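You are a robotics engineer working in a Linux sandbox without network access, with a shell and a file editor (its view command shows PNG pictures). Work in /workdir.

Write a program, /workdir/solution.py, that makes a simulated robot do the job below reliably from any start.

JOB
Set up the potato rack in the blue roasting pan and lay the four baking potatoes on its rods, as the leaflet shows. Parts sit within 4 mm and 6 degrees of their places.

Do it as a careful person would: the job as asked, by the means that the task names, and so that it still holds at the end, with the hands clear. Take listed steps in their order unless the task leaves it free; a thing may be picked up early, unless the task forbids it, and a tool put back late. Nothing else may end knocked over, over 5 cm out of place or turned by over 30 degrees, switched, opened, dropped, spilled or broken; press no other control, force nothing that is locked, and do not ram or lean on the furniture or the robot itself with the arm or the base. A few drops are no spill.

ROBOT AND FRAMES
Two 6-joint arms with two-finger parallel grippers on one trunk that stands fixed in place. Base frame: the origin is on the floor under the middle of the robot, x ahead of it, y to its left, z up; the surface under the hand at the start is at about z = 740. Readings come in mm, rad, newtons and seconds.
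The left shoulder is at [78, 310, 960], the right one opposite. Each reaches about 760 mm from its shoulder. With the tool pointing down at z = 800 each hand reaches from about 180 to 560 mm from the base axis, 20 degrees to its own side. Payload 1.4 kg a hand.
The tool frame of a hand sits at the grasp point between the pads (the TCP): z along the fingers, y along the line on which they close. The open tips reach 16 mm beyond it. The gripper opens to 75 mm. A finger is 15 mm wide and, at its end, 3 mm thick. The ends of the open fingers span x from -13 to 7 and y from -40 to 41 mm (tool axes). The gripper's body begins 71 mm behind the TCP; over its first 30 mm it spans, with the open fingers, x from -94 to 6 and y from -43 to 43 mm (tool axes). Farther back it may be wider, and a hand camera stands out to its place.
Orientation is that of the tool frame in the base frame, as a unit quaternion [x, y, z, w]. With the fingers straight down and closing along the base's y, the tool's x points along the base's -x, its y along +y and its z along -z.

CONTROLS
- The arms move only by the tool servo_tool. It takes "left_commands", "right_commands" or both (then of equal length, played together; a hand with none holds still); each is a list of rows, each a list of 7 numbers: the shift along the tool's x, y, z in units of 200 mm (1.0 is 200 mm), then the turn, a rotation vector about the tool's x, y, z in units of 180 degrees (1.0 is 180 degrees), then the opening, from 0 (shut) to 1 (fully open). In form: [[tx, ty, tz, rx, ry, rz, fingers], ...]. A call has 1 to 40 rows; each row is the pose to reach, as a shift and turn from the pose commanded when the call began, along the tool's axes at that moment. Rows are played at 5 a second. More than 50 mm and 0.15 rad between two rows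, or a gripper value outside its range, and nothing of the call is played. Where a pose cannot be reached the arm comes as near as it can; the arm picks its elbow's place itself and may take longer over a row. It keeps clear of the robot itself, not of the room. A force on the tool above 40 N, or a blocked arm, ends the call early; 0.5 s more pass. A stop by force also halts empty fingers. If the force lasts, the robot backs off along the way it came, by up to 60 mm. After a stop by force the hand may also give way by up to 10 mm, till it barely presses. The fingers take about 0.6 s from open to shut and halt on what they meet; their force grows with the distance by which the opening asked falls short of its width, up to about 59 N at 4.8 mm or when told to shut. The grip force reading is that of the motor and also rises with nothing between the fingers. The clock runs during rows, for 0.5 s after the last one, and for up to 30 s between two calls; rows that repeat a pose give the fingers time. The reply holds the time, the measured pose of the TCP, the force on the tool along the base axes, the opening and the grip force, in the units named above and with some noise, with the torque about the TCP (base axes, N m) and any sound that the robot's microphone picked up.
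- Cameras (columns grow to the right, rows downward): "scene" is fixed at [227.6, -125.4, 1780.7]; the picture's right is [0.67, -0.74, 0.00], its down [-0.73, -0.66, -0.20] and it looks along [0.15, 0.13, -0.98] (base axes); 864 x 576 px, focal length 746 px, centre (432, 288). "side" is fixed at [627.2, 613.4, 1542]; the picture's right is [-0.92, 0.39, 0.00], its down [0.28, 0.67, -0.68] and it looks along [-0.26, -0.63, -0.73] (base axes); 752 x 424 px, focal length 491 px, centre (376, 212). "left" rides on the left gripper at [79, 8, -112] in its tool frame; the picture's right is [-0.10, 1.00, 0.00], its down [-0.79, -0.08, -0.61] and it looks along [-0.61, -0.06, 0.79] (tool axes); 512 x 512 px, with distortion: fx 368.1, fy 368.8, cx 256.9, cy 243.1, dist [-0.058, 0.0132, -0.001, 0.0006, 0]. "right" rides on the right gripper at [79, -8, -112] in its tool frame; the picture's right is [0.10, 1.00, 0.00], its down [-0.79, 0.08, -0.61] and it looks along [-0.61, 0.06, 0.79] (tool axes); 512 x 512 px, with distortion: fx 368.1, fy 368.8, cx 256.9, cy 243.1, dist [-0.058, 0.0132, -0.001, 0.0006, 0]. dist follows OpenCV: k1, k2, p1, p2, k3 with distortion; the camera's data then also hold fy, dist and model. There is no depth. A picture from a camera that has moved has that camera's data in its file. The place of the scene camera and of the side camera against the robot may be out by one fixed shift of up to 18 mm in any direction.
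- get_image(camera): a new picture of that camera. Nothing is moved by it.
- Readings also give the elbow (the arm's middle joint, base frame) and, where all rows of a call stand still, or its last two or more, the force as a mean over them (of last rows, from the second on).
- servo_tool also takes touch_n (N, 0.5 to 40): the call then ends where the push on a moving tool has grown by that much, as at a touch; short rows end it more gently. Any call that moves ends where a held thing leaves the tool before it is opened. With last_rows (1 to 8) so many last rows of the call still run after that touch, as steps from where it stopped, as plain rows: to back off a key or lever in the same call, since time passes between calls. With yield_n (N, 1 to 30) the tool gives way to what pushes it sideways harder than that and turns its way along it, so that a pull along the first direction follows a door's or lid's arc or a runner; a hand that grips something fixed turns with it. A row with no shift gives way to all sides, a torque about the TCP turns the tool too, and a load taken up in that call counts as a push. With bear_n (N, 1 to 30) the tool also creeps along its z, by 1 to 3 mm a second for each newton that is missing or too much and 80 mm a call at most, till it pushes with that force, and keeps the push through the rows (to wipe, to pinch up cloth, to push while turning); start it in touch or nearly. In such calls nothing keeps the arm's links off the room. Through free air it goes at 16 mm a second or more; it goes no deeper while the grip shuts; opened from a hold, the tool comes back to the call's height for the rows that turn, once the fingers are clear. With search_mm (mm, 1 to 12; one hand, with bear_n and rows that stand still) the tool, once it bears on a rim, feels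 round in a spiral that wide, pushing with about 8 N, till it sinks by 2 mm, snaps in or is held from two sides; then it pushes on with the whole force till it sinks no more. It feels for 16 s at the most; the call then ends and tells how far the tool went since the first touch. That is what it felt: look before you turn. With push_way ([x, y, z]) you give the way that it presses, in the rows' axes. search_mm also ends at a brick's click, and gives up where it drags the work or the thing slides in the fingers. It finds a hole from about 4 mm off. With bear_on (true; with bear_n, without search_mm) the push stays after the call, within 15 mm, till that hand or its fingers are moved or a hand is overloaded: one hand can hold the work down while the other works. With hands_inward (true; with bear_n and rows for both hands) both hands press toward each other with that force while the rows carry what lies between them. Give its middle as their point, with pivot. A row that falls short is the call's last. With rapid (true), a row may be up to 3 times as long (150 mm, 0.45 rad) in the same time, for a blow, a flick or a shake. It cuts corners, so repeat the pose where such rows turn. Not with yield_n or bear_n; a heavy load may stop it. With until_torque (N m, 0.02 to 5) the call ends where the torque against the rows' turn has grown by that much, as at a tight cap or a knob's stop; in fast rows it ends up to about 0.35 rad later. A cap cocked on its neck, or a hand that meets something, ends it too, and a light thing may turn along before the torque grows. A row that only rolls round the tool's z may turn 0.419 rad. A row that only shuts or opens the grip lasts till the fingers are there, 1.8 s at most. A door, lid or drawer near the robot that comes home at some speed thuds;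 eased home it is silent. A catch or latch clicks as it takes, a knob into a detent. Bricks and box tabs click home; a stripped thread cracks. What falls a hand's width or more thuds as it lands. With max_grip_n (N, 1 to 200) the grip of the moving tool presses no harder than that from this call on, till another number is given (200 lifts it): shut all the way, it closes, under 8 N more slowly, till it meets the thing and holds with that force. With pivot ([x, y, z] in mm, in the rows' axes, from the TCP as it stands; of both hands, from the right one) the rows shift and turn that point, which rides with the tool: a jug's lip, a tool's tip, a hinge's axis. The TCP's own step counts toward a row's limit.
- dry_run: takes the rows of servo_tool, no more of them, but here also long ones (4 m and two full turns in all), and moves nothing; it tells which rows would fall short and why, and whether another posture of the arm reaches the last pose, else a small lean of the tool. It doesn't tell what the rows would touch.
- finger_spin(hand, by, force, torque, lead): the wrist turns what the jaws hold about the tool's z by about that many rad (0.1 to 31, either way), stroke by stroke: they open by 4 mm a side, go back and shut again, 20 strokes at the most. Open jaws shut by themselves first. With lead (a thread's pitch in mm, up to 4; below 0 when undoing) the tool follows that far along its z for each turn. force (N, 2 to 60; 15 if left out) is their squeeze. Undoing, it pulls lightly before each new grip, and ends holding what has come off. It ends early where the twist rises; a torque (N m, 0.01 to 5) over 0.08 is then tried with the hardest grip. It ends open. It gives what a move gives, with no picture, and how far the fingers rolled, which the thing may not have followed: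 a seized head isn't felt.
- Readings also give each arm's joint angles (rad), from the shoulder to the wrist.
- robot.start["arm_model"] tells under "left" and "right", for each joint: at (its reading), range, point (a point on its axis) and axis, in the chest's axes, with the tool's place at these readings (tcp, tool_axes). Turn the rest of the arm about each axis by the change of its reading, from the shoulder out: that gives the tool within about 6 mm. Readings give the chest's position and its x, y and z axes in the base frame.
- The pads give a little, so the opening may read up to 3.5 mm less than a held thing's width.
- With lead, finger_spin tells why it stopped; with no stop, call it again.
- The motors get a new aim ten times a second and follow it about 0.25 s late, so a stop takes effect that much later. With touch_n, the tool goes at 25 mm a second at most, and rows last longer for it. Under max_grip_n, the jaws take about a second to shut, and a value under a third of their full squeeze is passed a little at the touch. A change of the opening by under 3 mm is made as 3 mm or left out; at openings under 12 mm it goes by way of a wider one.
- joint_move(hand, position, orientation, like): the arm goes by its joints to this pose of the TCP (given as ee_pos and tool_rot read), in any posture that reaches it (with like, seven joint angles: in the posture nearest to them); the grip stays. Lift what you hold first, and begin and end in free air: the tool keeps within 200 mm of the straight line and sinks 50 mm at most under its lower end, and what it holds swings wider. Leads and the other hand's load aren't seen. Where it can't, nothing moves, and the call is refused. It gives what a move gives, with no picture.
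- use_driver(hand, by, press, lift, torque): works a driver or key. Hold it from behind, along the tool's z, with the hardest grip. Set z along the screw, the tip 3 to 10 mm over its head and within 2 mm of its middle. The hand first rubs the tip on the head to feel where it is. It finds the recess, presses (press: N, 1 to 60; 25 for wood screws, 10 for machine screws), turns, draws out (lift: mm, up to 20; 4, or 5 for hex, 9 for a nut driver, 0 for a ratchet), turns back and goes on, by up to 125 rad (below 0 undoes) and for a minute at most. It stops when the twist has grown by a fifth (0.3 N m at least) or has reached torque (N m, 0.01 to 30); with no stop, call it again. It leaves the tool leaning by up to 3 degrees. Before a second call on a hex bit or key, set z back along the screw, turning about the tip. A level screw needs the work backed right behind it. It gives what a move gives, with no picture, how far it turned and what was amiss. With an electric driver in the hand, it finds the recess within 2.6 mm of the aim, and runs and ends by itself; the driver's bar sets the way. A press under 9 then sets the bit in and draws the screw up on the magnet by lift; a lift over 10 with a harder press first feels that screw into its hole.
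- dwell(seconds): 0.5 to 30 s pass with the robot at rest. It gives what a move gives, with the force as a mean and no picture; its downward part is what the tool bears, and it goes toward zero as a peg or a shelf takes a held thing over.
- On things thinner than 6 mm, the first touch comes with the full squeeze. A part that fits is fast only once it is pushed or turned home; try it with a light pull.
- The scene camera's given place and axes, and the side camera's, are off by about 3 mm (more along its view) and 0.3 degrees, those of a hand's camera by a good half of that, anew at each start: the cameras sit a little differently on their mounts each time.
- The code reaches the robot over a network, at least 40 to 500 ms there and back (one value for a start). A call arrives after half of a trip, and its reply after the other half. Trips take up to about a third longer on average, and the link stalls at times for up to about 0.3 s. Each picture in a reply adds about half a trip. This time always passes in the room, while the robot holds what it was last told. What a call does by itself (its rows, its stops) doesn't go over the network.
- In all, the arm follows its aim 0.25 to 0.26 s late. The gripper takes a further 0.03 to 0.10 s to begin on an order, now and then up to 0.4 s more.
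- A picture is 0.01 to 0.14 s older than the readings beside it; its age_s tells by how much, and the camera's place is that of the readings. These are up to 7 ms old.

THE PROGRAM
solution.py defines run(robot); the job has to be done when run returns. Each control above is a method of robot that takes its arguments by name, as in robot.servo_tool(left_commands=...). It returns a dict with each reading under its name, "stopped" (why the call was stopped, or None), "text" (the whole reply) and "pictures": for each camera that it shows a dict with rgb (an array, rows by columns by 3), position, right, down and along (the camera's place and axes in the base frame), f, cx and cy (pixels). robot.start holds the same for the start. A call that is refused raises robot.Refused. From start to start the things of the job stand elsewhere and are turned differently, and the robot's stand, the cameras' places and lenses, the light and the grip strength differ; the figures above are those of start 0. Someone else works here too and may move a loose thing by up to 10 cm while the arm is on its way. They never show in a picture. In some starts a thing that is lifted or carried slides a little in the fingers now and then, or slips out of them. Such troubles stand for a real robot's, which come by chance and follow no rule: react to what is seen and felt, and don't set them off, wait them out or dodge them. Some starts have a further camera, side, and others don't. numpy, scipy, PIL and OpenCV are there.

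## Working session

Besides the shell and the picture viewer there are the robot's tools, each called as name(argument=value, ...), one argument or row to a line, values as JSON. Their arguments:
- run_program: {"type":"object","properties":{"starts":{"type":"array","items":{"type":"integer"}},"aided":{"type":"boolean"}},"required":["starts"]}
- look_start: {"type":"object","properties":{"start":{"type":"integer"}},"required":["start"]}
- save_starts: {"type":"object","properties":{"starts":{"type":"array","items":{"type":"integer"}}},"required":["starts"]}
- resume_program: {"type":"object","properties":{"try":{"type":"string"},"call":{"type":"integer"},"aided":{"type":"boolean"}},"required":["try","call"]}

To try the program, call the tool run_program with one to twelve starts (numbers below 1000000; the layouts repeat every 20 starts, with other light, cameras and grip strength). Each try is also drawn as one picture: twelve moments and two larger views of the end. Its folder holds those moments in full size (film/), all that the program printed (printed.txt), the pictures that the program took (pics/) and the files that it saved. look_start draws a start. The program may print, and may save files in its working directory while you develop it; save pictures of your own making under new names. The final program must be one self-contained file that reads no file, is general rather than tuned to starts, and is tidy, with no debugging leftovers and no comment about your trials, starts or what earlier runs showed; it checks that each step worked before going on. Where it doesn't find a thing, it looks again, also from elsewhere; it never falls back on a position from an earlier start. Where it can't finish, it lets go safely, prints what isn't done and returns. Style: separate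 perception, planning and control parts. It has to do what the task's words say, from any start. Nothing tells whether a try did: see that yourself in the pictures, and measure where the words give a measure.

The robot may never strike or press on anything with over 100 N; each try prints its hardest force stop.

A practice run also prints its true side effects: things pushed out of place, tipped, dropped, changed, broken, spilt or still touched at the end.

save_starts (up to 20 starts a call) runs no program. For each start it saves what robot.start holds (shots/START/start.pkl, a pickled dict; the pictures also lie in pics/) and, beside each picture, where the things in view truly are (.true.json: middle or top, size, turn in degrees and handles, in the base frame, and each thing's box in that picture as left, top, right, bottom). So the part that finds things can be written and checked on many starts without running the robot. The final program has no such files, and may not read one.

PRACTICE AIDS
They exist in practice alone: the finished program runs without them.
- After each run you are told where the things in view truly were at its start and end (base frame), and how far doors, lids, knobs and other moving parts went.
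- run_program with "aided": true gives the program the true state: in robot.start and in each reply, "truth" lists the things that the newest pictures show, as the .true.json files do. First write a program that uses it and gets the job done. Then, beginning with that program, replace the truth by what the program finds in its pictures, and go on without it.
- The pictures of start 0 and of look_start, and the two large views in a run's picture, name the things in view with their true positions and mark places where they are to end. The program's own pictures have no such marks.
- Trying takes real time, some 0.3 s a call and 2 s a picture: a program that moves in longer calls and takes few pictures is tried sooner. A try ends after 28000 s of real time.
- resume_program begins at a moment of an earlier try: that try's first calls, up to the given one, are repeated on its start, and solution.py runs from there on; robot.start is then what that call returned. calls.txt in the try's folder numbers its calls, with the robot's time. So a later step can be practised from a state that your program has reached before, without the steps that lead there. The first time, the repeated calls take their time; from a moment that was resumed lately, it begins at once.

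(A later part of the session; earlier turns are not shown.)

```bash
cd /workdir && cat build.sh && wc -l src/*.py && cat src/10_geometry.py src/20_view.py
```

```text
#!/bin/bash
cd /workdir; cat src/*.py > lib.py; cat lib.py $1 > solution.py; python3 -c "import ast;ast.parse(open('solution.py').read())"
  144 src/10_geometry.py
  252 src/20_view.py
  218 src/25_things.py
   98 src/30_calib.py
   72 src/35_scene.py
  154 src/40_plan.py
  173 src/50_arm.py
   70 src/60_job.py
 1181 total
"""Sets up the potato rack in the roasting pan and lays the four potatoes on its rods.

The file has four parts: geometry, perception, planning and control. The job itself is at
the end. Lengths are in mm; poses are 4 x 4 matrices.
"""
import copy
import itertools

import cv2
import numpy as np
from numpy.linalg import inv, norm
from scipy.linalg import block_diag
from scipy.ndimage import gaussian_filter1d
from scipy.spatial.transform import Rotation

# ======================================================================================
# GEOMETRY
# ======================================================================================

DEG = np.pi / 180
HANDS = ("left", "right")
SIDE = {"left": 1, "right": -1}
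TABLE_Z = 740.0
DOWN = np.diag([-1.0, 1.0, -1.0])


def unit(v):
    v = np.asarray(v, float)
    return v / (norm(v, axis=-1, keepdims=True) + 1e-12)


def rot(vector):
    return cv2.Rodrigues(np.asarray(vector, float))[0]


def rotvec(matrix):
    return Rotation.from_matrix(matrix[:3, :3]).as_rotvec()


def rot_x(degrees):
    return rot([degrees * DEG, 0, 0])


def rot_y(degrees):
    return rot([0, degrees * DEG, 0])


def rot_z(degrees):
    return rot([0, 0, degrees * DEG])


def pose(rotation=np.eye(3), position=(0, 0, 0)):
    T = np.eye(4)
    T[:3, :3], T[:3, 3] = rotation, position
    return T


def shift(x, y, z):
    return pose(position=(x, y, z))


def flat_pose(x, y, z, yaw):
    return pose(rot_z(yaw), (x, y, z))


def from_twist(twist):
    return pose(rot(twist[3:]), twist[:3])


def to_twist(T):
    return np.r_[T[:3, 3], rotvec(T)]


def apply(T, points):
    return np.asarray(points, float) @ T[:3, :3].T + T[:3, 3]


def heading(T):
    return np.arctan2(T[1, 0], T[0, 0]) / DEG


def spread(x, y, z, roll, pitch, yaw):
    """Standard deviations of a pose, in mm and degrees along its own axes."""
    return np.array([x, y, z, roll * DEG, pitch * DEG, yaw * DEG])


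def facing(T, direction):
    """Of the two poses of a thing that is alike at both ends, the one whose x points this way."""
    return T if T[:3, 0] @ np.asarray(direction, float) >= 0 else T @ pose(rot_z(180))


class Chain:
    """Kinematics of one arm, over its six real joints."""

    JOINTS = [0, 1, 3, 4, 5, 6]

    def __init__(self, start, hand):
        model, chest = start["arm_model"][hand], np.array(start["chest position"])
        self.at = np.array(model["at"])[self.JOINTS]
        self.range = np.array(model["range"])[self.JOINTS]
        self.points = np.array(model["point"])[self.JOINTS] + chest
        self.axes = unit(np.array(model["axis"])[self.JOINTS])
        axes = Rotation.from_matrix(np.array(model["tool_axes"]).T).as_matrix()
        self.tool = pose(axes, np.array(model["tcp"]) + chest)

    def frames(self, q):
        """The tool's pose and each joint's point and axis."""
        R, p, points, axes = np.eye(3), np.zeros(3), [], []
        for point, axis, angle in zip(self.points, self.axes, q - self.at):
            points.append(R @ point + p)
            axes.append(R @ axis)
            turn = rot(axis * angle)
            p, R = p + R @ (point - turn @ point), R @ turn
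        return pose(R, p) @ self.tool, np.array(points), np.array(axes)

    def forward(self, q):
        return self.frames(q)[0]

    def jacobian(self, q, frame):
        """How a frame that rides on the tool moves with each joint, along its own axes."""
        _, points, axes = self.frames(q)
        R = frame[:3, :3]
        return np.vstack([(np.cross(axes, frame[:3, 3] - points) @ R).T, (axes @ R).T])

    def inverse(self, T, seed):
        """The joint angles for a pose, or None if it is out of reach."""
        q, best = np.array(seed, float), np.inf
        for step in range(60):
            F, points, axes = self.frames(q)
            error = np.r_[T[:3, 3] - F[:3, 3], 200 * rotvec(T[:3, :3] @ F[:3, :3].T)]
            size = norm(error)
            if size < 0.03:
                return q
            if step > 8 and size > 0.98 * best:
                break
            best = min(best, size)
            J = np.vstack([np.cross(axes, F[:3, 3] - points).T, 200 * axes.T])
            change = np.linalg.solve(J.T @ J + 10 * np.eye(6), J.T @ error)
            q = q + change * min(1.0, 0.4 / np.abs(change).max())
            q = np.clip(q, self.range[:, 0], self.range[:, 1])
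            q[2] = max(q[2], 0.28)
        return None


# ======================================================================================
# PERCEPTION
# ======================================================================================

def blueness(colours):
    return np.log((colours[..., 2] + 8) / (colours[..., 0] + 8))


def white_balanced(rgb):
    """The picture with its colour cast taken out, judged by the things in it that are about grey."""
    image = rgb.astype(np.float32)
    few = image[::6, ::6].reshape(-1, 3)
    grey = few[(np.abs(blueness(few) - 0.05) < 0.22) & (few[:, 1] > 60) & (few.max(1) < 245)]
    if len(grey) > 50:
        image *= np.median(grey[:, 1:2] / grey, axis=0)
    return image


class View:
    """One picture, with its lens and the pose that the camera is believed to have."""

    FINGER = np.array([(7, 0, 17), (7, 3, 17), (-4, 0, 17), (-4, 3, 17), (6, 27, -52), (6, 33, -71),
                       (6, 0, -71), (-68, 0, -71), (-68, 27, -71)], float)

    def __init__(self, name, picture):
        self.name, self.rgb = name, picture["rgb"]
        self.image = white_balanced(self.rgb)
        self.height, self.width = self.rgb.shape[:2]
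        axes = np.array([picture["right"], picture["down"], picture["along"]]).T
        self.given = pose(Rotation.from_matrix(axes).as_matrix(), picture["position"])
        self.pose = self.given
        self.focal = np.array([picture["f"], picture.get("fy", picture["f"])], float)
        self.centre = np.array([picture["cx"], picture["cy"]], float) - 0.5
        self.dist = np.array(picture.get("dist", np.zeros(5)), float)
        self.free = np.ones((self.height, self.width), bool)
        self.joints = self.slack = self.mount = None

    def ride(self, joints, slack, mount, opening):
        """Notes where a hand's camera was, and blanks out the hand's own fingers and body."""
        self.joints, self.slack, self.mount = joints, slack, mount
        hidden = np.zeros(self.free.shape, np.uint8)
        for side in (1, -1):
            finger = (self.FINGER + [0, opening / 2, 0]) * [1, side, 1]
            pixels = self.project(apply(self.pose @ inv(mount), finger))
            cv2.fillConvexPoly(hidden, cv2.convexHull(np.round(pixels).astype(np.int32)), 1)
        hidden[int(0.69 * self.height):] = 1
        self.free = cv2.dilate(hidden, np.ones((15, 15), np.uint8)) == 0

    def without(self, points, margin=5):
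        """The same view with the convex hull of these points blanked out."""
        other = copy.copy(self)
        points = points[(points - self.eye) @ self.pose[:3, 2] > 10]
        if len(points) > 2:
            hull = cv2.convexHull(np.clip(self.project(points), -9999, 9999).astype(np.int32))
            hidden = cv2.fillConvexPoly(np.zeros(self.free.shape, np.uint8), hull, 1)
            other.free = self.free & (cv2.dilate(hidden, np.ones((2 * margin + 1,) * 2, np.uint8)) == 0)
        return other

    @property
    def eye(self):
        return self.pose[:3, 3]

    def project(self, points):
        X = (np.asarray(points, float) - self.eye) @ self.pose[:3, :3]
        depth = np.maximum(X[..., 2], 1e-3)
        x, y = X[..., 0] / depth, X[..., 1] / depth
        k1, k2, p1, p2, k3 = self.dist
        r2 = np.minimum(x * x + y * y, 2.0)
        gain = 1 + r2 * (k1 + r2 * (k2 + r2 * k3))
        bent = [x * gain + 2 * p1 * x * y + p2 * (r2 + 2 * x * x),
                y * gain + p1 * (r2 + 2 * y * y) + 2 * p2 * x * y]
        return np.stack(bent, -1) * self.focal + self.centre

    def rays(self, pixels):
        K = np.array([[self.focal[0], 0, self.centre[0]], [0, self.focal[1], self.centre[1]], [0, 0, 1]])
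        flat = cv2.undistortPoints(np.asarray(pixels, float).reshape(-1, 1, 2), K, self.dist).reshape(-1, 2)
        return np.c_[flat, np.ones(len(flat))] @ self.pose[:3, :3].T

    def on_level(self, pixels, z):
        rays = self.rays(pixels)
        return self.eye + rays * ((z - self.eye[2]) / rays[:, 2])[:, None]

    def sample(self, pixels, image=None):
        """Picture values at a two-dimensional array of pixel places."""
        image = self.image if image is None else image
        return cv2.remap(image, pixels.astype(np.float32), None, cv2.INTER_LINEAR,
                         borderMode=cv2.BORDER_REPLICATE)

    def shows(self, pixels, margin=3):
        """Which pixel places lie in the picture and are not behind the camera's own hand."""
        u, v = pixels[..., 0], pixels[..., 1]
        inside = (u > margin) & (v > margin) & (u < self.width - 1 - margin) & (v < self.height - 1 - margin)
        rows = np.clip(np.round(v), 0, self.height - 1).astype(int)
        columns = np.clip(np.round(u), 0, self.width - 1).astype(int)
        return inside & self.free[rows, columns]

    def profiles(self, pixels, normals, reach, along=2):
        """Colours across edges: the offsets in pixels, and one row of colours for each edge."""
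        offsets = np.arange(-reach, reach + 0.01, 0.5)
        lines = pixels[:, None] + normals[:, None] * offsets[None, :, None]
        tangents = np.c_[-normals[:, 1], normals[:, 0]][:, None]
        rows = [self.sample(lines + tangents * k) for k in range(-along, along + 1)]
        return offsets, np.mean(rows, 0)


def linear(colours):
    """Picture values made proportional to light, in which blur leaves an edge in its place."""
    return 255 * (np.maximum(colours, 0) / 255) ** 2.2


def slope(rows, blur=1.0):
    return np.gradient(gaussian_filter1d(rows, blur, axis=1), 0.5, axis=1)


def closeness(offsets, reach):
    return np.exp(-0.5 * (offsets / reach) ** 2) * (np.abs(offsets) <= reach)


def peaks(rows, offsets):
    """Place, height and index of the highest value in each row."""
    k = np.clip(rows.argmax(1), 1, len(offsets) - 2)
    i = np.arange(len(rows))
    a, b, c = rows[i, k - 1], rows[i, k], rows[i, k + 1]
    return offsets[k] + 0.5 * np.clip(0.5 * (a - c) / np.minimum(a - 2 * b + c, -1e-6), -1, 1), b, k


def behind_box(points, eye, low, high):
    rays = points - eye + 1e-9
    a, b = (np.asarray(low) - eye) / rays, (np.asarray(high) - eye) / rays
    enter, leave = np.minimum(a, b).max(1), np.maximum(a, b).min(1)
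    return (enter < leave) & (enter < 1) & (leave > 0)


class Shape:
    """A thing's edges, and how they are told in a picture.

    `covers` are boxes in its own frame that hide what lies behind them.
    """

    covers = ()

    def covered(self, boxes):
        other = copy.copy(self)
        other.covers = self.covers + tuple(boxes)
        return other

    def edges(self, eye, spacing):
        """Points and tangents of the edges that show from a place in the thing's own frame.

        The cross product of the tangent and the line of sight points out of the thing.
        """
        raise NotImplementedError

    def match(self, view, pixels, normals, reach):
        """How far along its normal each edge is found, and whether it is found at all."""
        offsets, colours = view.profiles(pixels, normals, reach + 2)
        strength = norm(slope(colours), axis=2)
        rough, _, k = peaks(strength * closeness(offsets, reach), offsets)
        found, _, _ = peaks(norm(slope(linear(colours)), axis=2) * (np.abs(offsets - rough[:, None]) < 1.8), offsets)
        return found, strength[np.arange(len(k)), k] > 5.0

    def outline(self, view, T, spacing=4.0):
        """The edges in a picture: points in the thing's frame, their pixels and their normals."""
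        eye = apply(inv(T), view.eye)
        points, tangents = self.edges(eye, spacing / view.focal[0])
        pixels = view.project(apply(T, points))
        steps = view.project(apply(T, points + 0.1 * tangents)) - pixels
        ahead = (apply(T, points) - view.eye) @ view.pose[:3, 2] > 15
        keep = ahead & view.shows(pixels) & (norm(steps, axis=1) > 1e-3)
        for low, high in self.covers:
            keep &= ~behind_box(points, eye, low, high)
        steps = unit(steps[keep])
        return points[keep], pixels[keep], np.c_[steps[:, 1], -steps[:, 0]]


class Fit:
    """A fitted pose, with the number and share of edge points that agree with it.

    `information` and `measured` tell what the pictures alone say of the pose.
    """

    def __init__(self, T, count=0, share=0.0, information=np.zeros((6, 6)), measured=None):
        self.pose, self.count, self.share = T, count, share
        self.information, self.measured = information, measured

    def good(self, count, share):
        return self.count >= count and self.share >= share


def fit_shape(shapes, views, guess, doubt, reaches=(6, 4, 3, 2), start=None):
    """Moves a shape until its edges lie on those of the pictures.

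    It is held near the guess by `doubt`: standard deviations, or a covariance.
    """
    prior = np.diag(doubt ** -2.0) if doubt.ndim == 1 else inv(doubt)
    T = guess if start is None else start
    probes = np.diag([0.01] * 3 + [1e-4] * 3)
    for reach in reaches:
        found, expected = [], 0
        for view, shape in itertools.product(views, shapes):
            points, pixels, normals = shape.outline(view, T)
            expected += len(points)
            if len(points):
                offsets, ok = shape.match(view, pixels, normals, reach)
                found.append((view, points[ok], (pixels + normals * offsets[:, None])[ok], normals[ok]))
        if sum(len(f[1]) for f in found) < 6:
            return Fit(T)

        def misses(at):
            return np.concatenate([((v.project(apply(at, p)) - m) * n).sum(1) for v, p, m, n in found])

        r = misses(T)
        J = np.array([(misses(T @ from_twist(p)) - r) / p.sum() for p in probes]).T
        for scale in (1.0, 0.5, 0.25, 0.2):
            weights = 1 / (1 + (r / max(0.5, scale * reach)) ** 2) / max(1.0, 0.2 * reach) ** 2
            information = J.T @ (J * weights[:, None])
            pull = J.T @ (weights * r) + prior @ to_twist(inv(guess) @ T)
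            T = T @ from_twist(-np.linalg.solve(information + prior, pull))
            r = misses(T)
    count = int((np.abs(r) < 1.2).sum())
    alone = -np.linalg.solve(information + 1e-3 * prior, J.T @ (weights * r))
    return Fit(T, count, count / expected, information, T @ from_twist(alone))


def along_lines(starts, ends, eye, spacing):
    """Points on straight edges, evenly spread as seen from the eye; and the edge of each."""
    a, b = starts - eye, ends - eye
    angles = np.arccos(np.clip((unit(a) * unit(b)).sum(1), -1, 1))
    total = np.r_[0, np.cumsum(angles)]
    marks = np.arange(spacing / 2, total[-1], spacing)
    k = np.searchsorted(total, marks, "right") - 1
    t = (marks - total[k]) / angles[k]
    near, far = norm(a[k], axis=1) * np.sin(t * angles[k]), norm(b[k], axis=1) * np.sin((1 - t) * angles[k])
    t = (near / (near + far))[:, None]
    return starts[k] * (1 - t) + ends[k] * t, unit(ends - starts)[k], k


class Convex(Shape):
    """A convex thing, of which the silhouette is used."""

    def __init__(self, vertices):
        self.vertices = np.asarray(vertices, float)

    def edges(self, eye, spacing):
        rays = unit(self.vertices - eye)
        ahead = unit(rays.min(0) + rays.max(0))
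        across = unit(np.cross(ahead, [0.3, 0.5, 0.8]))
        flat = rays @ np.c_[across, np.cross(ahead, across)] / np.maximum(rays @ ahead, 0.02)[:, None]
        hull = self.vertices[cv2.convexHull((1000 * flat).astype(np.float32), returnPoints=False).ravel()]
        return along_lines(hull, np.roll(hull, -1, 0), eye, spacing)[:2]
```

```bash
cd /workdir && cat src/25_things.py src/30_calib.py
```

```text
class Coloured(Convex):
    """A blue (hue 1) or brown (hue -1) thing, told from what is round it by its colour."""

    def __init__(self, vertices, hue, least):
        super().__init__(vertices)
        self.hue, self.least = hue, least

    def colour_edge(self, view, pixels, normals, reach):
        """Where the colour ends, roughly, and the profiles in which that was found."""
        offsets, colours = view.profiles(pixels, normals, reach + 5)
        tint = self.hue * blueness(gaussian_filter1d(colours, 1.0, axis=1))
        rough, _, k = peaks(-slope(tint, 1.5) * (np.abs(offsets) <= reach), offsets)
        i = np.arange(len(k))
        inner, outer = (i, np.maximum(k - 7, 0)), (i, np.minimum(k + 7, len(offsets) - 1))
        ok = (tint[inner] - tint[outer] > 0.22) & (tint[inner] > self.least) & (tint[outer] < self.least + 0.05)
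        return offsets, linear(colours), np.abs(offsets - rough[:, None]) < 2.6, inner, outer, ok

    def match(self, view, pixels, normals, reach):
        offsets, light, near, inner, outer, ok = self.colour_edge(view, pixels, normals, reach)
        own, other = light[inner], unit(light[outer])
        amount = np.einsum("ijk,ik->ij", light, own - other * (own * other).sum(1, keepdims=True))
        return peaks(-slope(amount) * near, offsets)[0], ok


class PanRim(Coloured):
    """The pan's outline where it is the rim; lower down, the glossy wall mirrors the table."""

    def edges(self, eye, spacing):
        points, tangents = super().edges(eye, spacing)
        return points[points[:, 2] > 24], tangents[points[:, 2] > 24]

    def match(self, view, pixels, normals, reach):
        offsets, light, near, _, _, ok = self.colour_edge(view, pixels, normals, reach)
        found, rise, k = peaks(slope(light[..., 0]) * near, offsets)
        before, after, beyond = (light[np.arange(len(k)), np.clip(k + n, 0, len(offsets) - 1), 0] for n in (-4, 3, 6))
        return found, ok & (rise > 1.0) & (beyond > 1.25 * before) & (beyond > 0.8 * after)


class PostTops(Shape):
    """The tops of the posts that form the pan's slots: lighter than what is round them."""

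    covers = tuple(((x - 3.5, -135, 0), (x + 3.5, 135, 28.5)) for x in (-83, 83))

    def __init__(self):
        loops = []
        for sx, sy, inner in itertools.product((1, -1), (1, -1), (99.4, 113.4)):
            (x0, x1), (y0, y1) = sorted([sx * 66.9, sx * 84]), sorted([sy * inner, sy * (inner + 7.05)])
            loops.append([(x, y, POST_TOP) for x, y in ((x0, y0), (x0, y1), (x1, y1), (x1, y0))])
        starts, ends = np.reshape(loops, (-1, 3)), np.roll(loops, -1, 1).reshape(-1, 3)
        self.starts, self.ends = starts + unit(ends - starts), ends - unit(ends - starts)

    def edges(self, eye, spacing):
        return along_lines(self.starts, self.ends, eye, 0.7 * spacing)[:2]

    def match(self, view, pixels, normals, reach):
        reach = min(reach, 5)
        offsets, colours = view.profiles(pixels, normals, reach + 2, along=1)
        light = colours.mean(2)
        _, fall, k = peaks(-slope(light) * closeness(offsets, reach), offsets)
        found, _, _ = peaks(-slope(linear(light)) * (np.abs(offsets - offsets[k, None]) < 1.6), offsets)
        return found, (fall > 2.0) & (blueness(colours[np.arange(len(k)), k]) > 0.2)


class Plate(Shape):
    """A notched plate. Its frame is at the middle of its foot, with x along it and z up."""

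    def __init__(self):
        outline = [(-80, 3), (-80, 49), (-77, 52)]
        for x in NOTCHES:
            outline += [(x - 6.8, 52), (x - 4.8, 50), (x - 4.8, 40), (x + 4.8, 40), (x + 4.8, 50), (x + 6.8, 52)]
        outline += [(77, 52), (80, 49), (80, 3), (77, 0), (-77, 0)]
        self.corners = np.array([(x, 0, z) for x, z in outline], float)
        self.sides = np.roll(self.corners, -1, 0) - self.corners
        self.outward = unit(np.cross(self.sides, [0, 1, 0]))
        self.vertices = corners((-80, -2.5, 0), (80, 2.5, 52))
        limits = np.r_[-80, np.ravel([(x - 4.8, x + 4.8) for x in NOTCHES]), 80].reshape(-1, 2)
        self.covers = (((-79.7, -2.3, 2), (79.7, 2.3, 39.8)),) + tuple(
            ((a + 0.2, -2.3, 30), (b - 0.2, 2.3, 48.8)) for a, b in limits) + tuple(
            ((a + 3.2, -2.3, 30), (b - 3.2, 2.3, 51.8)) for a, b in limits)

    def edges(self, eye, spacing):
        shown = ((eye - self.corners) * self.outward).sum(1) > 0
        half, starts, ends = np.array([0, 2.5, 0]), [], []
        for side in (1, -1):
            which = shown | (side * eye[1] > 2.5)
            starts.append(self.corners[which] + side * half)
            ends.append(starts[-1] + self.sides[which])
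        which = shown | np.roll(shown, 1)
        starts.append(self.corners[which] - 0.7 * half)
        ends.append(self.corners[which] + 0.7 * half)
        return along_lines(np.vstack(starts), np.vstack(ends), eye, 0.7 * spacing)[:2]


class RodShaft(Shape):
    """The shaft of a rod. The rod's frame is at its middle, with x along it."""

    covers = tuple(((x - 3, -7, -7), (x + 3, 7, 7)) for x in (-119, 119))

    def edges(self, eye, spacing):
        distance = np.hypot(eye[1], eye[2])
        angles = np.arctan2(eye[2], eye[1]) + np.array([1, -1]) * np.arccos(min(1.0, 4 / distance))
        touches = np.c_[np.zeros(2), 4 * np.cos(angles), 4 * np.sin(angles)]
        reach = np.array([[114.0, 0, 0], [-114.0, 0, 0]])
        return along_lines(touches - reach, touches + reach, eye, 1.5 * spacing)[:2]


class RodHead(Convex):
    def __init__(self, end):
        t = np.linspace(0, 2 * np.pi, 24, endpoint=False)
        super().__init__(np.vstack([np.c_[np.full(24, end * x), r * np.cos(t), r * np.sin(t)]
                                    for x, r in ((116, 6.5), (116.5, 7), (121.5, 7), (122, 6.5))]))
        self.covers = (((-116, -4.5, -4.5), (116, 4.5, 4.5)),)

    def edges(self, eye, spacing):
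        return super().edges(eye, 0.6 * spacing)


def corners(low, high):
    return np.array(list(itertools.product(*zip(low, high))), float)


def pan_vertices():
    loops = []
    for t in np.linspace(0, np.pi / 2, 4):
        c, s = 1 - np.cos(t), 1 - np.sin(t)
        for inset, z in ((2.5 * c, 28 - 2.5 * s), (1.2 + 6.4 * c, 6.4 * s)):
            for k, (sx, sy) in enumerate([(1, 1), (-1, 1), (-1, -1), (1, -1)]):
                a = (k + np.linspace(0, 1, 7)) * np.pi / 2
                loops.append(np.c_[sx * 72.6 + (12.4 - inset) * np.cos(a),
                                   sy * 122.6 + (12.4 - inset) * np.sin(a), np.full(7, z)])
    return np.vstack(loops)


def potato_vertices(count=900):
    """A potato as it lies on a table: an ellipsoid scaled by a polynomial of the direction."""
    k = np.arange(count) + 0.5
    x, turn = 1 - 2 * k / count, k * np.pi * (3 - 5 ** 0.5)
    u = np.c_[x, np.sqrt(1 - x * x) * np.cos(turn), np.sqrt(1 - x * x) * np.sin(turn)]
    powers = [(i, j, n - i - j) for n in (5, 6) for i in range(n + 1) for j in range(n + 1 - i)]
    scale = sum(c * np.prod(u ** p, axis=1) for c, p in zip(POTATO_TERMS, powers))
    return u * scale[:, None] * [44, 27, 21]


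POST_TOP = 24.3
POTATO_HEIGHT = 20.3
NOTCHES = (-55, -21, 21, 55)
HOLDER_SLOTS = (-24, 24)
REST_PLACES = (-49.5, -16.5, 16.5, 49.5)
POTATO_TERMS = (
    -0.092, 0.052, -0.285, 0.034, -0.082, 0.005, -0.030, -0.005, -0.086, -0.056, -0.028, -0.339, 0.295,
    -0.536, -0.055, 0.027, 0.063, 0.023, 0.079, 0.135, -0.033, 1.039, 0.176, 3.214, 0.169, 2.973, 0.067,
    0.978, -0.062, 0.050, 0.255, 0.018, -0.003, -0.005, 3.449, 0.352, 6.827, 0.363, 3.217, 0.341,
    -0.037, 0.241, -0.119, 4.041, -0.015, 4.143, -0.099, 0.046, 0.854)

PAN = (PanRim(pan_vertices(), 1, 0.25), PostTops())
HOLDER = (Coloured(corners((-38, -88, 0), (38, 88, 18)), -1, 0.25).covered(
    ((x - 5, -83, 18), (x + 5, 83, 61)) for x in HOLDER_SLOTS),)
REST = (Coloured(corners((-75, -66, 0), (75, 66, 14)), -1, 0.25).covered(
    ((-125, y - 5, 17), (125, y + 5, 27)) for y in REST_PLACES),)
PLATE = (Plate(),)
ROD = (RodShaft(), RodHead(1), RodHead(-1))
POTATO = (Coloured(potato_vertices(), -1, 0.25),)


class TopView:
    """A picture laid flat on a level, for finding things by their colour and outline."""

    CELL = 2.5

    def __init__(self, view, low, high, z):
        self.view, self.z = view, z
        xs, ys = (np.arange(a, b, self.CELL) for a, b in zip(low, high))
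        self.places = np.stack(np.meshgrid(xs, ys, [z], indexing="ij"), -1)[:, :, 0]
        pixels = view.project(self.places)
        self.known = view.shows(pixels) & ((self.places - view.eye) @ view.pose[:3, 2] > 20)
        self.tint = blueness(view.sample(pixels, cv2.GaussianBlur(view.image, (0, 0), 0.8)))

    def footprint(self, vertices, T, size):
        """The cells that a convex thing hides, in a square of that size round its place."""
        points = apply(T, vertices)
        eye = self.view.eye if self.view.name in HANDS else T[:3, 3] + [0, 0, 1e4]
        flat = eye + (points - eye) * ((self.z - eye[2]) / np.minimum(points[:, 2] - eye[2], -1))[:, None]
        cells = ((flat - T[:3, 3])[:, 1::-1] / self.CELL + size // 2) * 16
        mask = np.zeros((size, size), np.uint8)
        return cv2.fillConvexPoly(mask, cv2.convexHull(cells.astype(np.int32)), 1, shift=4)

    def scores(self, shape, z, yaws):
        """For each cell the best agreement (up to 1) of the shape's outline there, and its yaw."""
        colour = np.clip((shape.hue * self.tint - 0.2) / 0.08, -1, 1).astype(np.float32)
        if shape.covers:
            colour = cv2.morphologyEx(colour, cv2.MORPH_CLOSE, cv2.getStructuringElement(cv2.MORPH_ELLIPSE, (7, 7)))
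        colour *= self.known
        size = 2 * int(np.abs(shape.vertices[:, :2]).max() * 1.3 / self.CELL + 16) + 1
        middle, brush = self.places.mean((0, 1)), cv2.getStructuringElement(cv2.MORPH_ELLIPSE, (9, 9))
        best, best_yaw = np.full(colour.shape, -1.0), np.zeros(colour.shape)
        for yaw in yaws:
            T = flat_pose(middle[0], middle[1], z, yaw)
            body = self.footprint(shape.vertices, T, size)
            inner, outer = body - cv2.erode(body, brush), cv2.dilate(body, brush) - body
            kernel = (inner / max(inner.sum(), 1) - outer / max(outer.sum(), 1)).astype(np.float32) / 2
            score = cv2.filter2D(colour, -1, kernel, borderType=cv2.BORDER_CONSTANT)
            best_yaw[score > best] = yaw
            best = np.maximum(best, score)
        return best, best_yaw

    def search(self, shape, z, yaws, count=1, apart=50.0, allowed=None):
        """The best places of a shape, as (score, pose), no nearer to each other than `apart`."""
        score, yaw = self.scores(shape, z, yaws)
        if allowed is not None:
            score[~allowed(self.places)] = -1
        found = []
        for _ in range(count):
            cell = np.unravel_index(score.argmax(), score.shape)
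            found.append((score[cell], flat_pose(*self.places[cell][:2], z, yaw[cell])))
            score[norm(self.places - self.places[cell], axis=2) < apart] = -1
        return found


def adjoint(T):
    """Carries a small motion of a frame over to the frame T that rides on it."""
    R, (x, y, z) = T[:3, :3].T, T[:3, 3]
    return np.block([[R, -R @ np.array([[0, -z, y], [z, 0, -x], [-y, x, 0]])], [np.zeros((3, 3)), R]])


class Calibration:
    """Where the hands and cameras truly are, worked out from sightings of things on the table.

    Each arm has an offset and some play in every joint, and its camera sits a little off on its
    mount. The unknowns are these, the table's height, and x, y and yaw of each mark (a thing
    that stood still while it was sighted).
    """

    SCATTER = 0.09 * DEG
    ARM_PRIOR = np.r_[np.zeros(12), np.array([0.15, 0.05, 0.04, 0.04, 0.06, 0.07]) * DEG]
    ARM_SIGMA = np.r_[np.full(6, 2.0 * DEG), spread(1.5, 1.5, 1.5, 0.2, 0.2, 0.2), np.full(6, 0.04 * DEG)]
    TABLE = 36

    def __init__(self, chains):
        self.chains = chains
        self.prior = np.r_[self.ARM_PRIOR, self.ARM_PRIOR, 0.0]
        self.sigma = np.r_[self.ARM_SIGMA, self.ARM_SIGMA, 2.0]
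        self.values = self.prior.copy()
        self.covariance = np.diag(self.sigma ** 2)
        self.sightings = []

    @property
    def table(self):
        return TABLE_Z + self.values[self.TABLE]

    def offsets(self, hand):
        return self.values[18 * HANDS.index(hand):][:6]

    def mount_error(self, hand):
        return from_twist(self.values[18 * HANDS.index(hand) + 6:][:6])

    def play(self, hand):
        return self.values[18 * HANDS.index(hand) + 12:][:6]

    def angles(self, hand, readings, slack):
        """The true joint angles; slack tells to which side (-1 to 1) each joint's play is taken up."""
        return readings + self.offsets(hand) - self.play(hand) * slack

    def tool(self, view):
        return self.chains[view.name].forward(self.angles(view.name, view.joints, view.slack))

    def camera(self, view):
        return self.tool(view) @ view.mount @ self.mount_error(view.name)

    def new_mark(self, T, doubt):
        """Adds a mark believed at T, give or take so many mm, and returns its handle."""
        start = [T[0, 3], T[1, 3], heading(T) * DEG]
        sigma = [doubt, doubt, doubt / 200]
        self.prior, self.values = np.r_[self.prior, start], np.r_[self.values, start]
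        self.sigma = np.r_[self.sigma, sigma]
        self.covariance = block_diag(self.covariance, np.diag(np.square(sigma)))
        return len(self.values) - 3

    def mark(self, k):
        return flat_pose(*self.values[k:k + 2], self.table, self.values[k + 2] / DEG)

    def _model(self, view, k):
        """How the mark's place in the camera changes with the unknowns, and the noise in it."""
        at, arm = self.mark(k), 18 * HANDS.index(view.name)
        joints = self.chains[view.name].jacobian(view.joints + self.offsets(view.name), at)
        J = np.zeros((6, len(self.values)))
        J[:, arm:arm + 6], J[:, arm + 12:arm + 18] = -joints, joints * view.slack
        J[:, arm + 6:arm + 12] = -adjoint(inv(self.camera(view)) @ at)
        J[:3, k:k + 2], J[5, k + 2], J[2, self.TABLE] = at[:2, :3].T, 1, 1
        return J, joints @ joints.T * self.SCATTER ** 2 + np.diag(spread(0.4, 0.4, 0.4, 0.08, 0.08, 0.08) ** 2)

    def doubt(self, view, k):
        """The covariance of where a mark will be found by a view."""
        J, noise = self._model(view, k)
        return J @ self.covariance @ J.T + noise

    def add(self, view, k, fit):
        self.sightings.append((view, k, inv(view.pose) @ fit.measured, inv(fit.information + 1e-9 * np.eye(6))))
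        self.solve()

    def solve(self):
        """Updates the unknowns, and returns how badly each sighting agrees with them."""
        for _ in range(3):
            information = np.diag(self.sigma ** -2.0)
            pull, misses = (self.prior - self.values) / self.sigma ** 2, []
            for view, k, seen, covariance in self.sightings:
                J, noise = self._model(view, k)
                miss = to_twist(inv(self.mark(k)) @ self.camera(view) @ seen)
                weight = inv(covariance + noise)
                misses.append(np.sqrt(abs(miss @ weight @ miss)))
                weight = weight * min(1.0, 3.5 / misses[-1])
                information, pull = information + J.T @ weight @ J, pull + J.T @ weight @ miss
            self.covariance = inv(information)
            self.values = self.values + self.covariance @ pull
        return np.array(misses)
```

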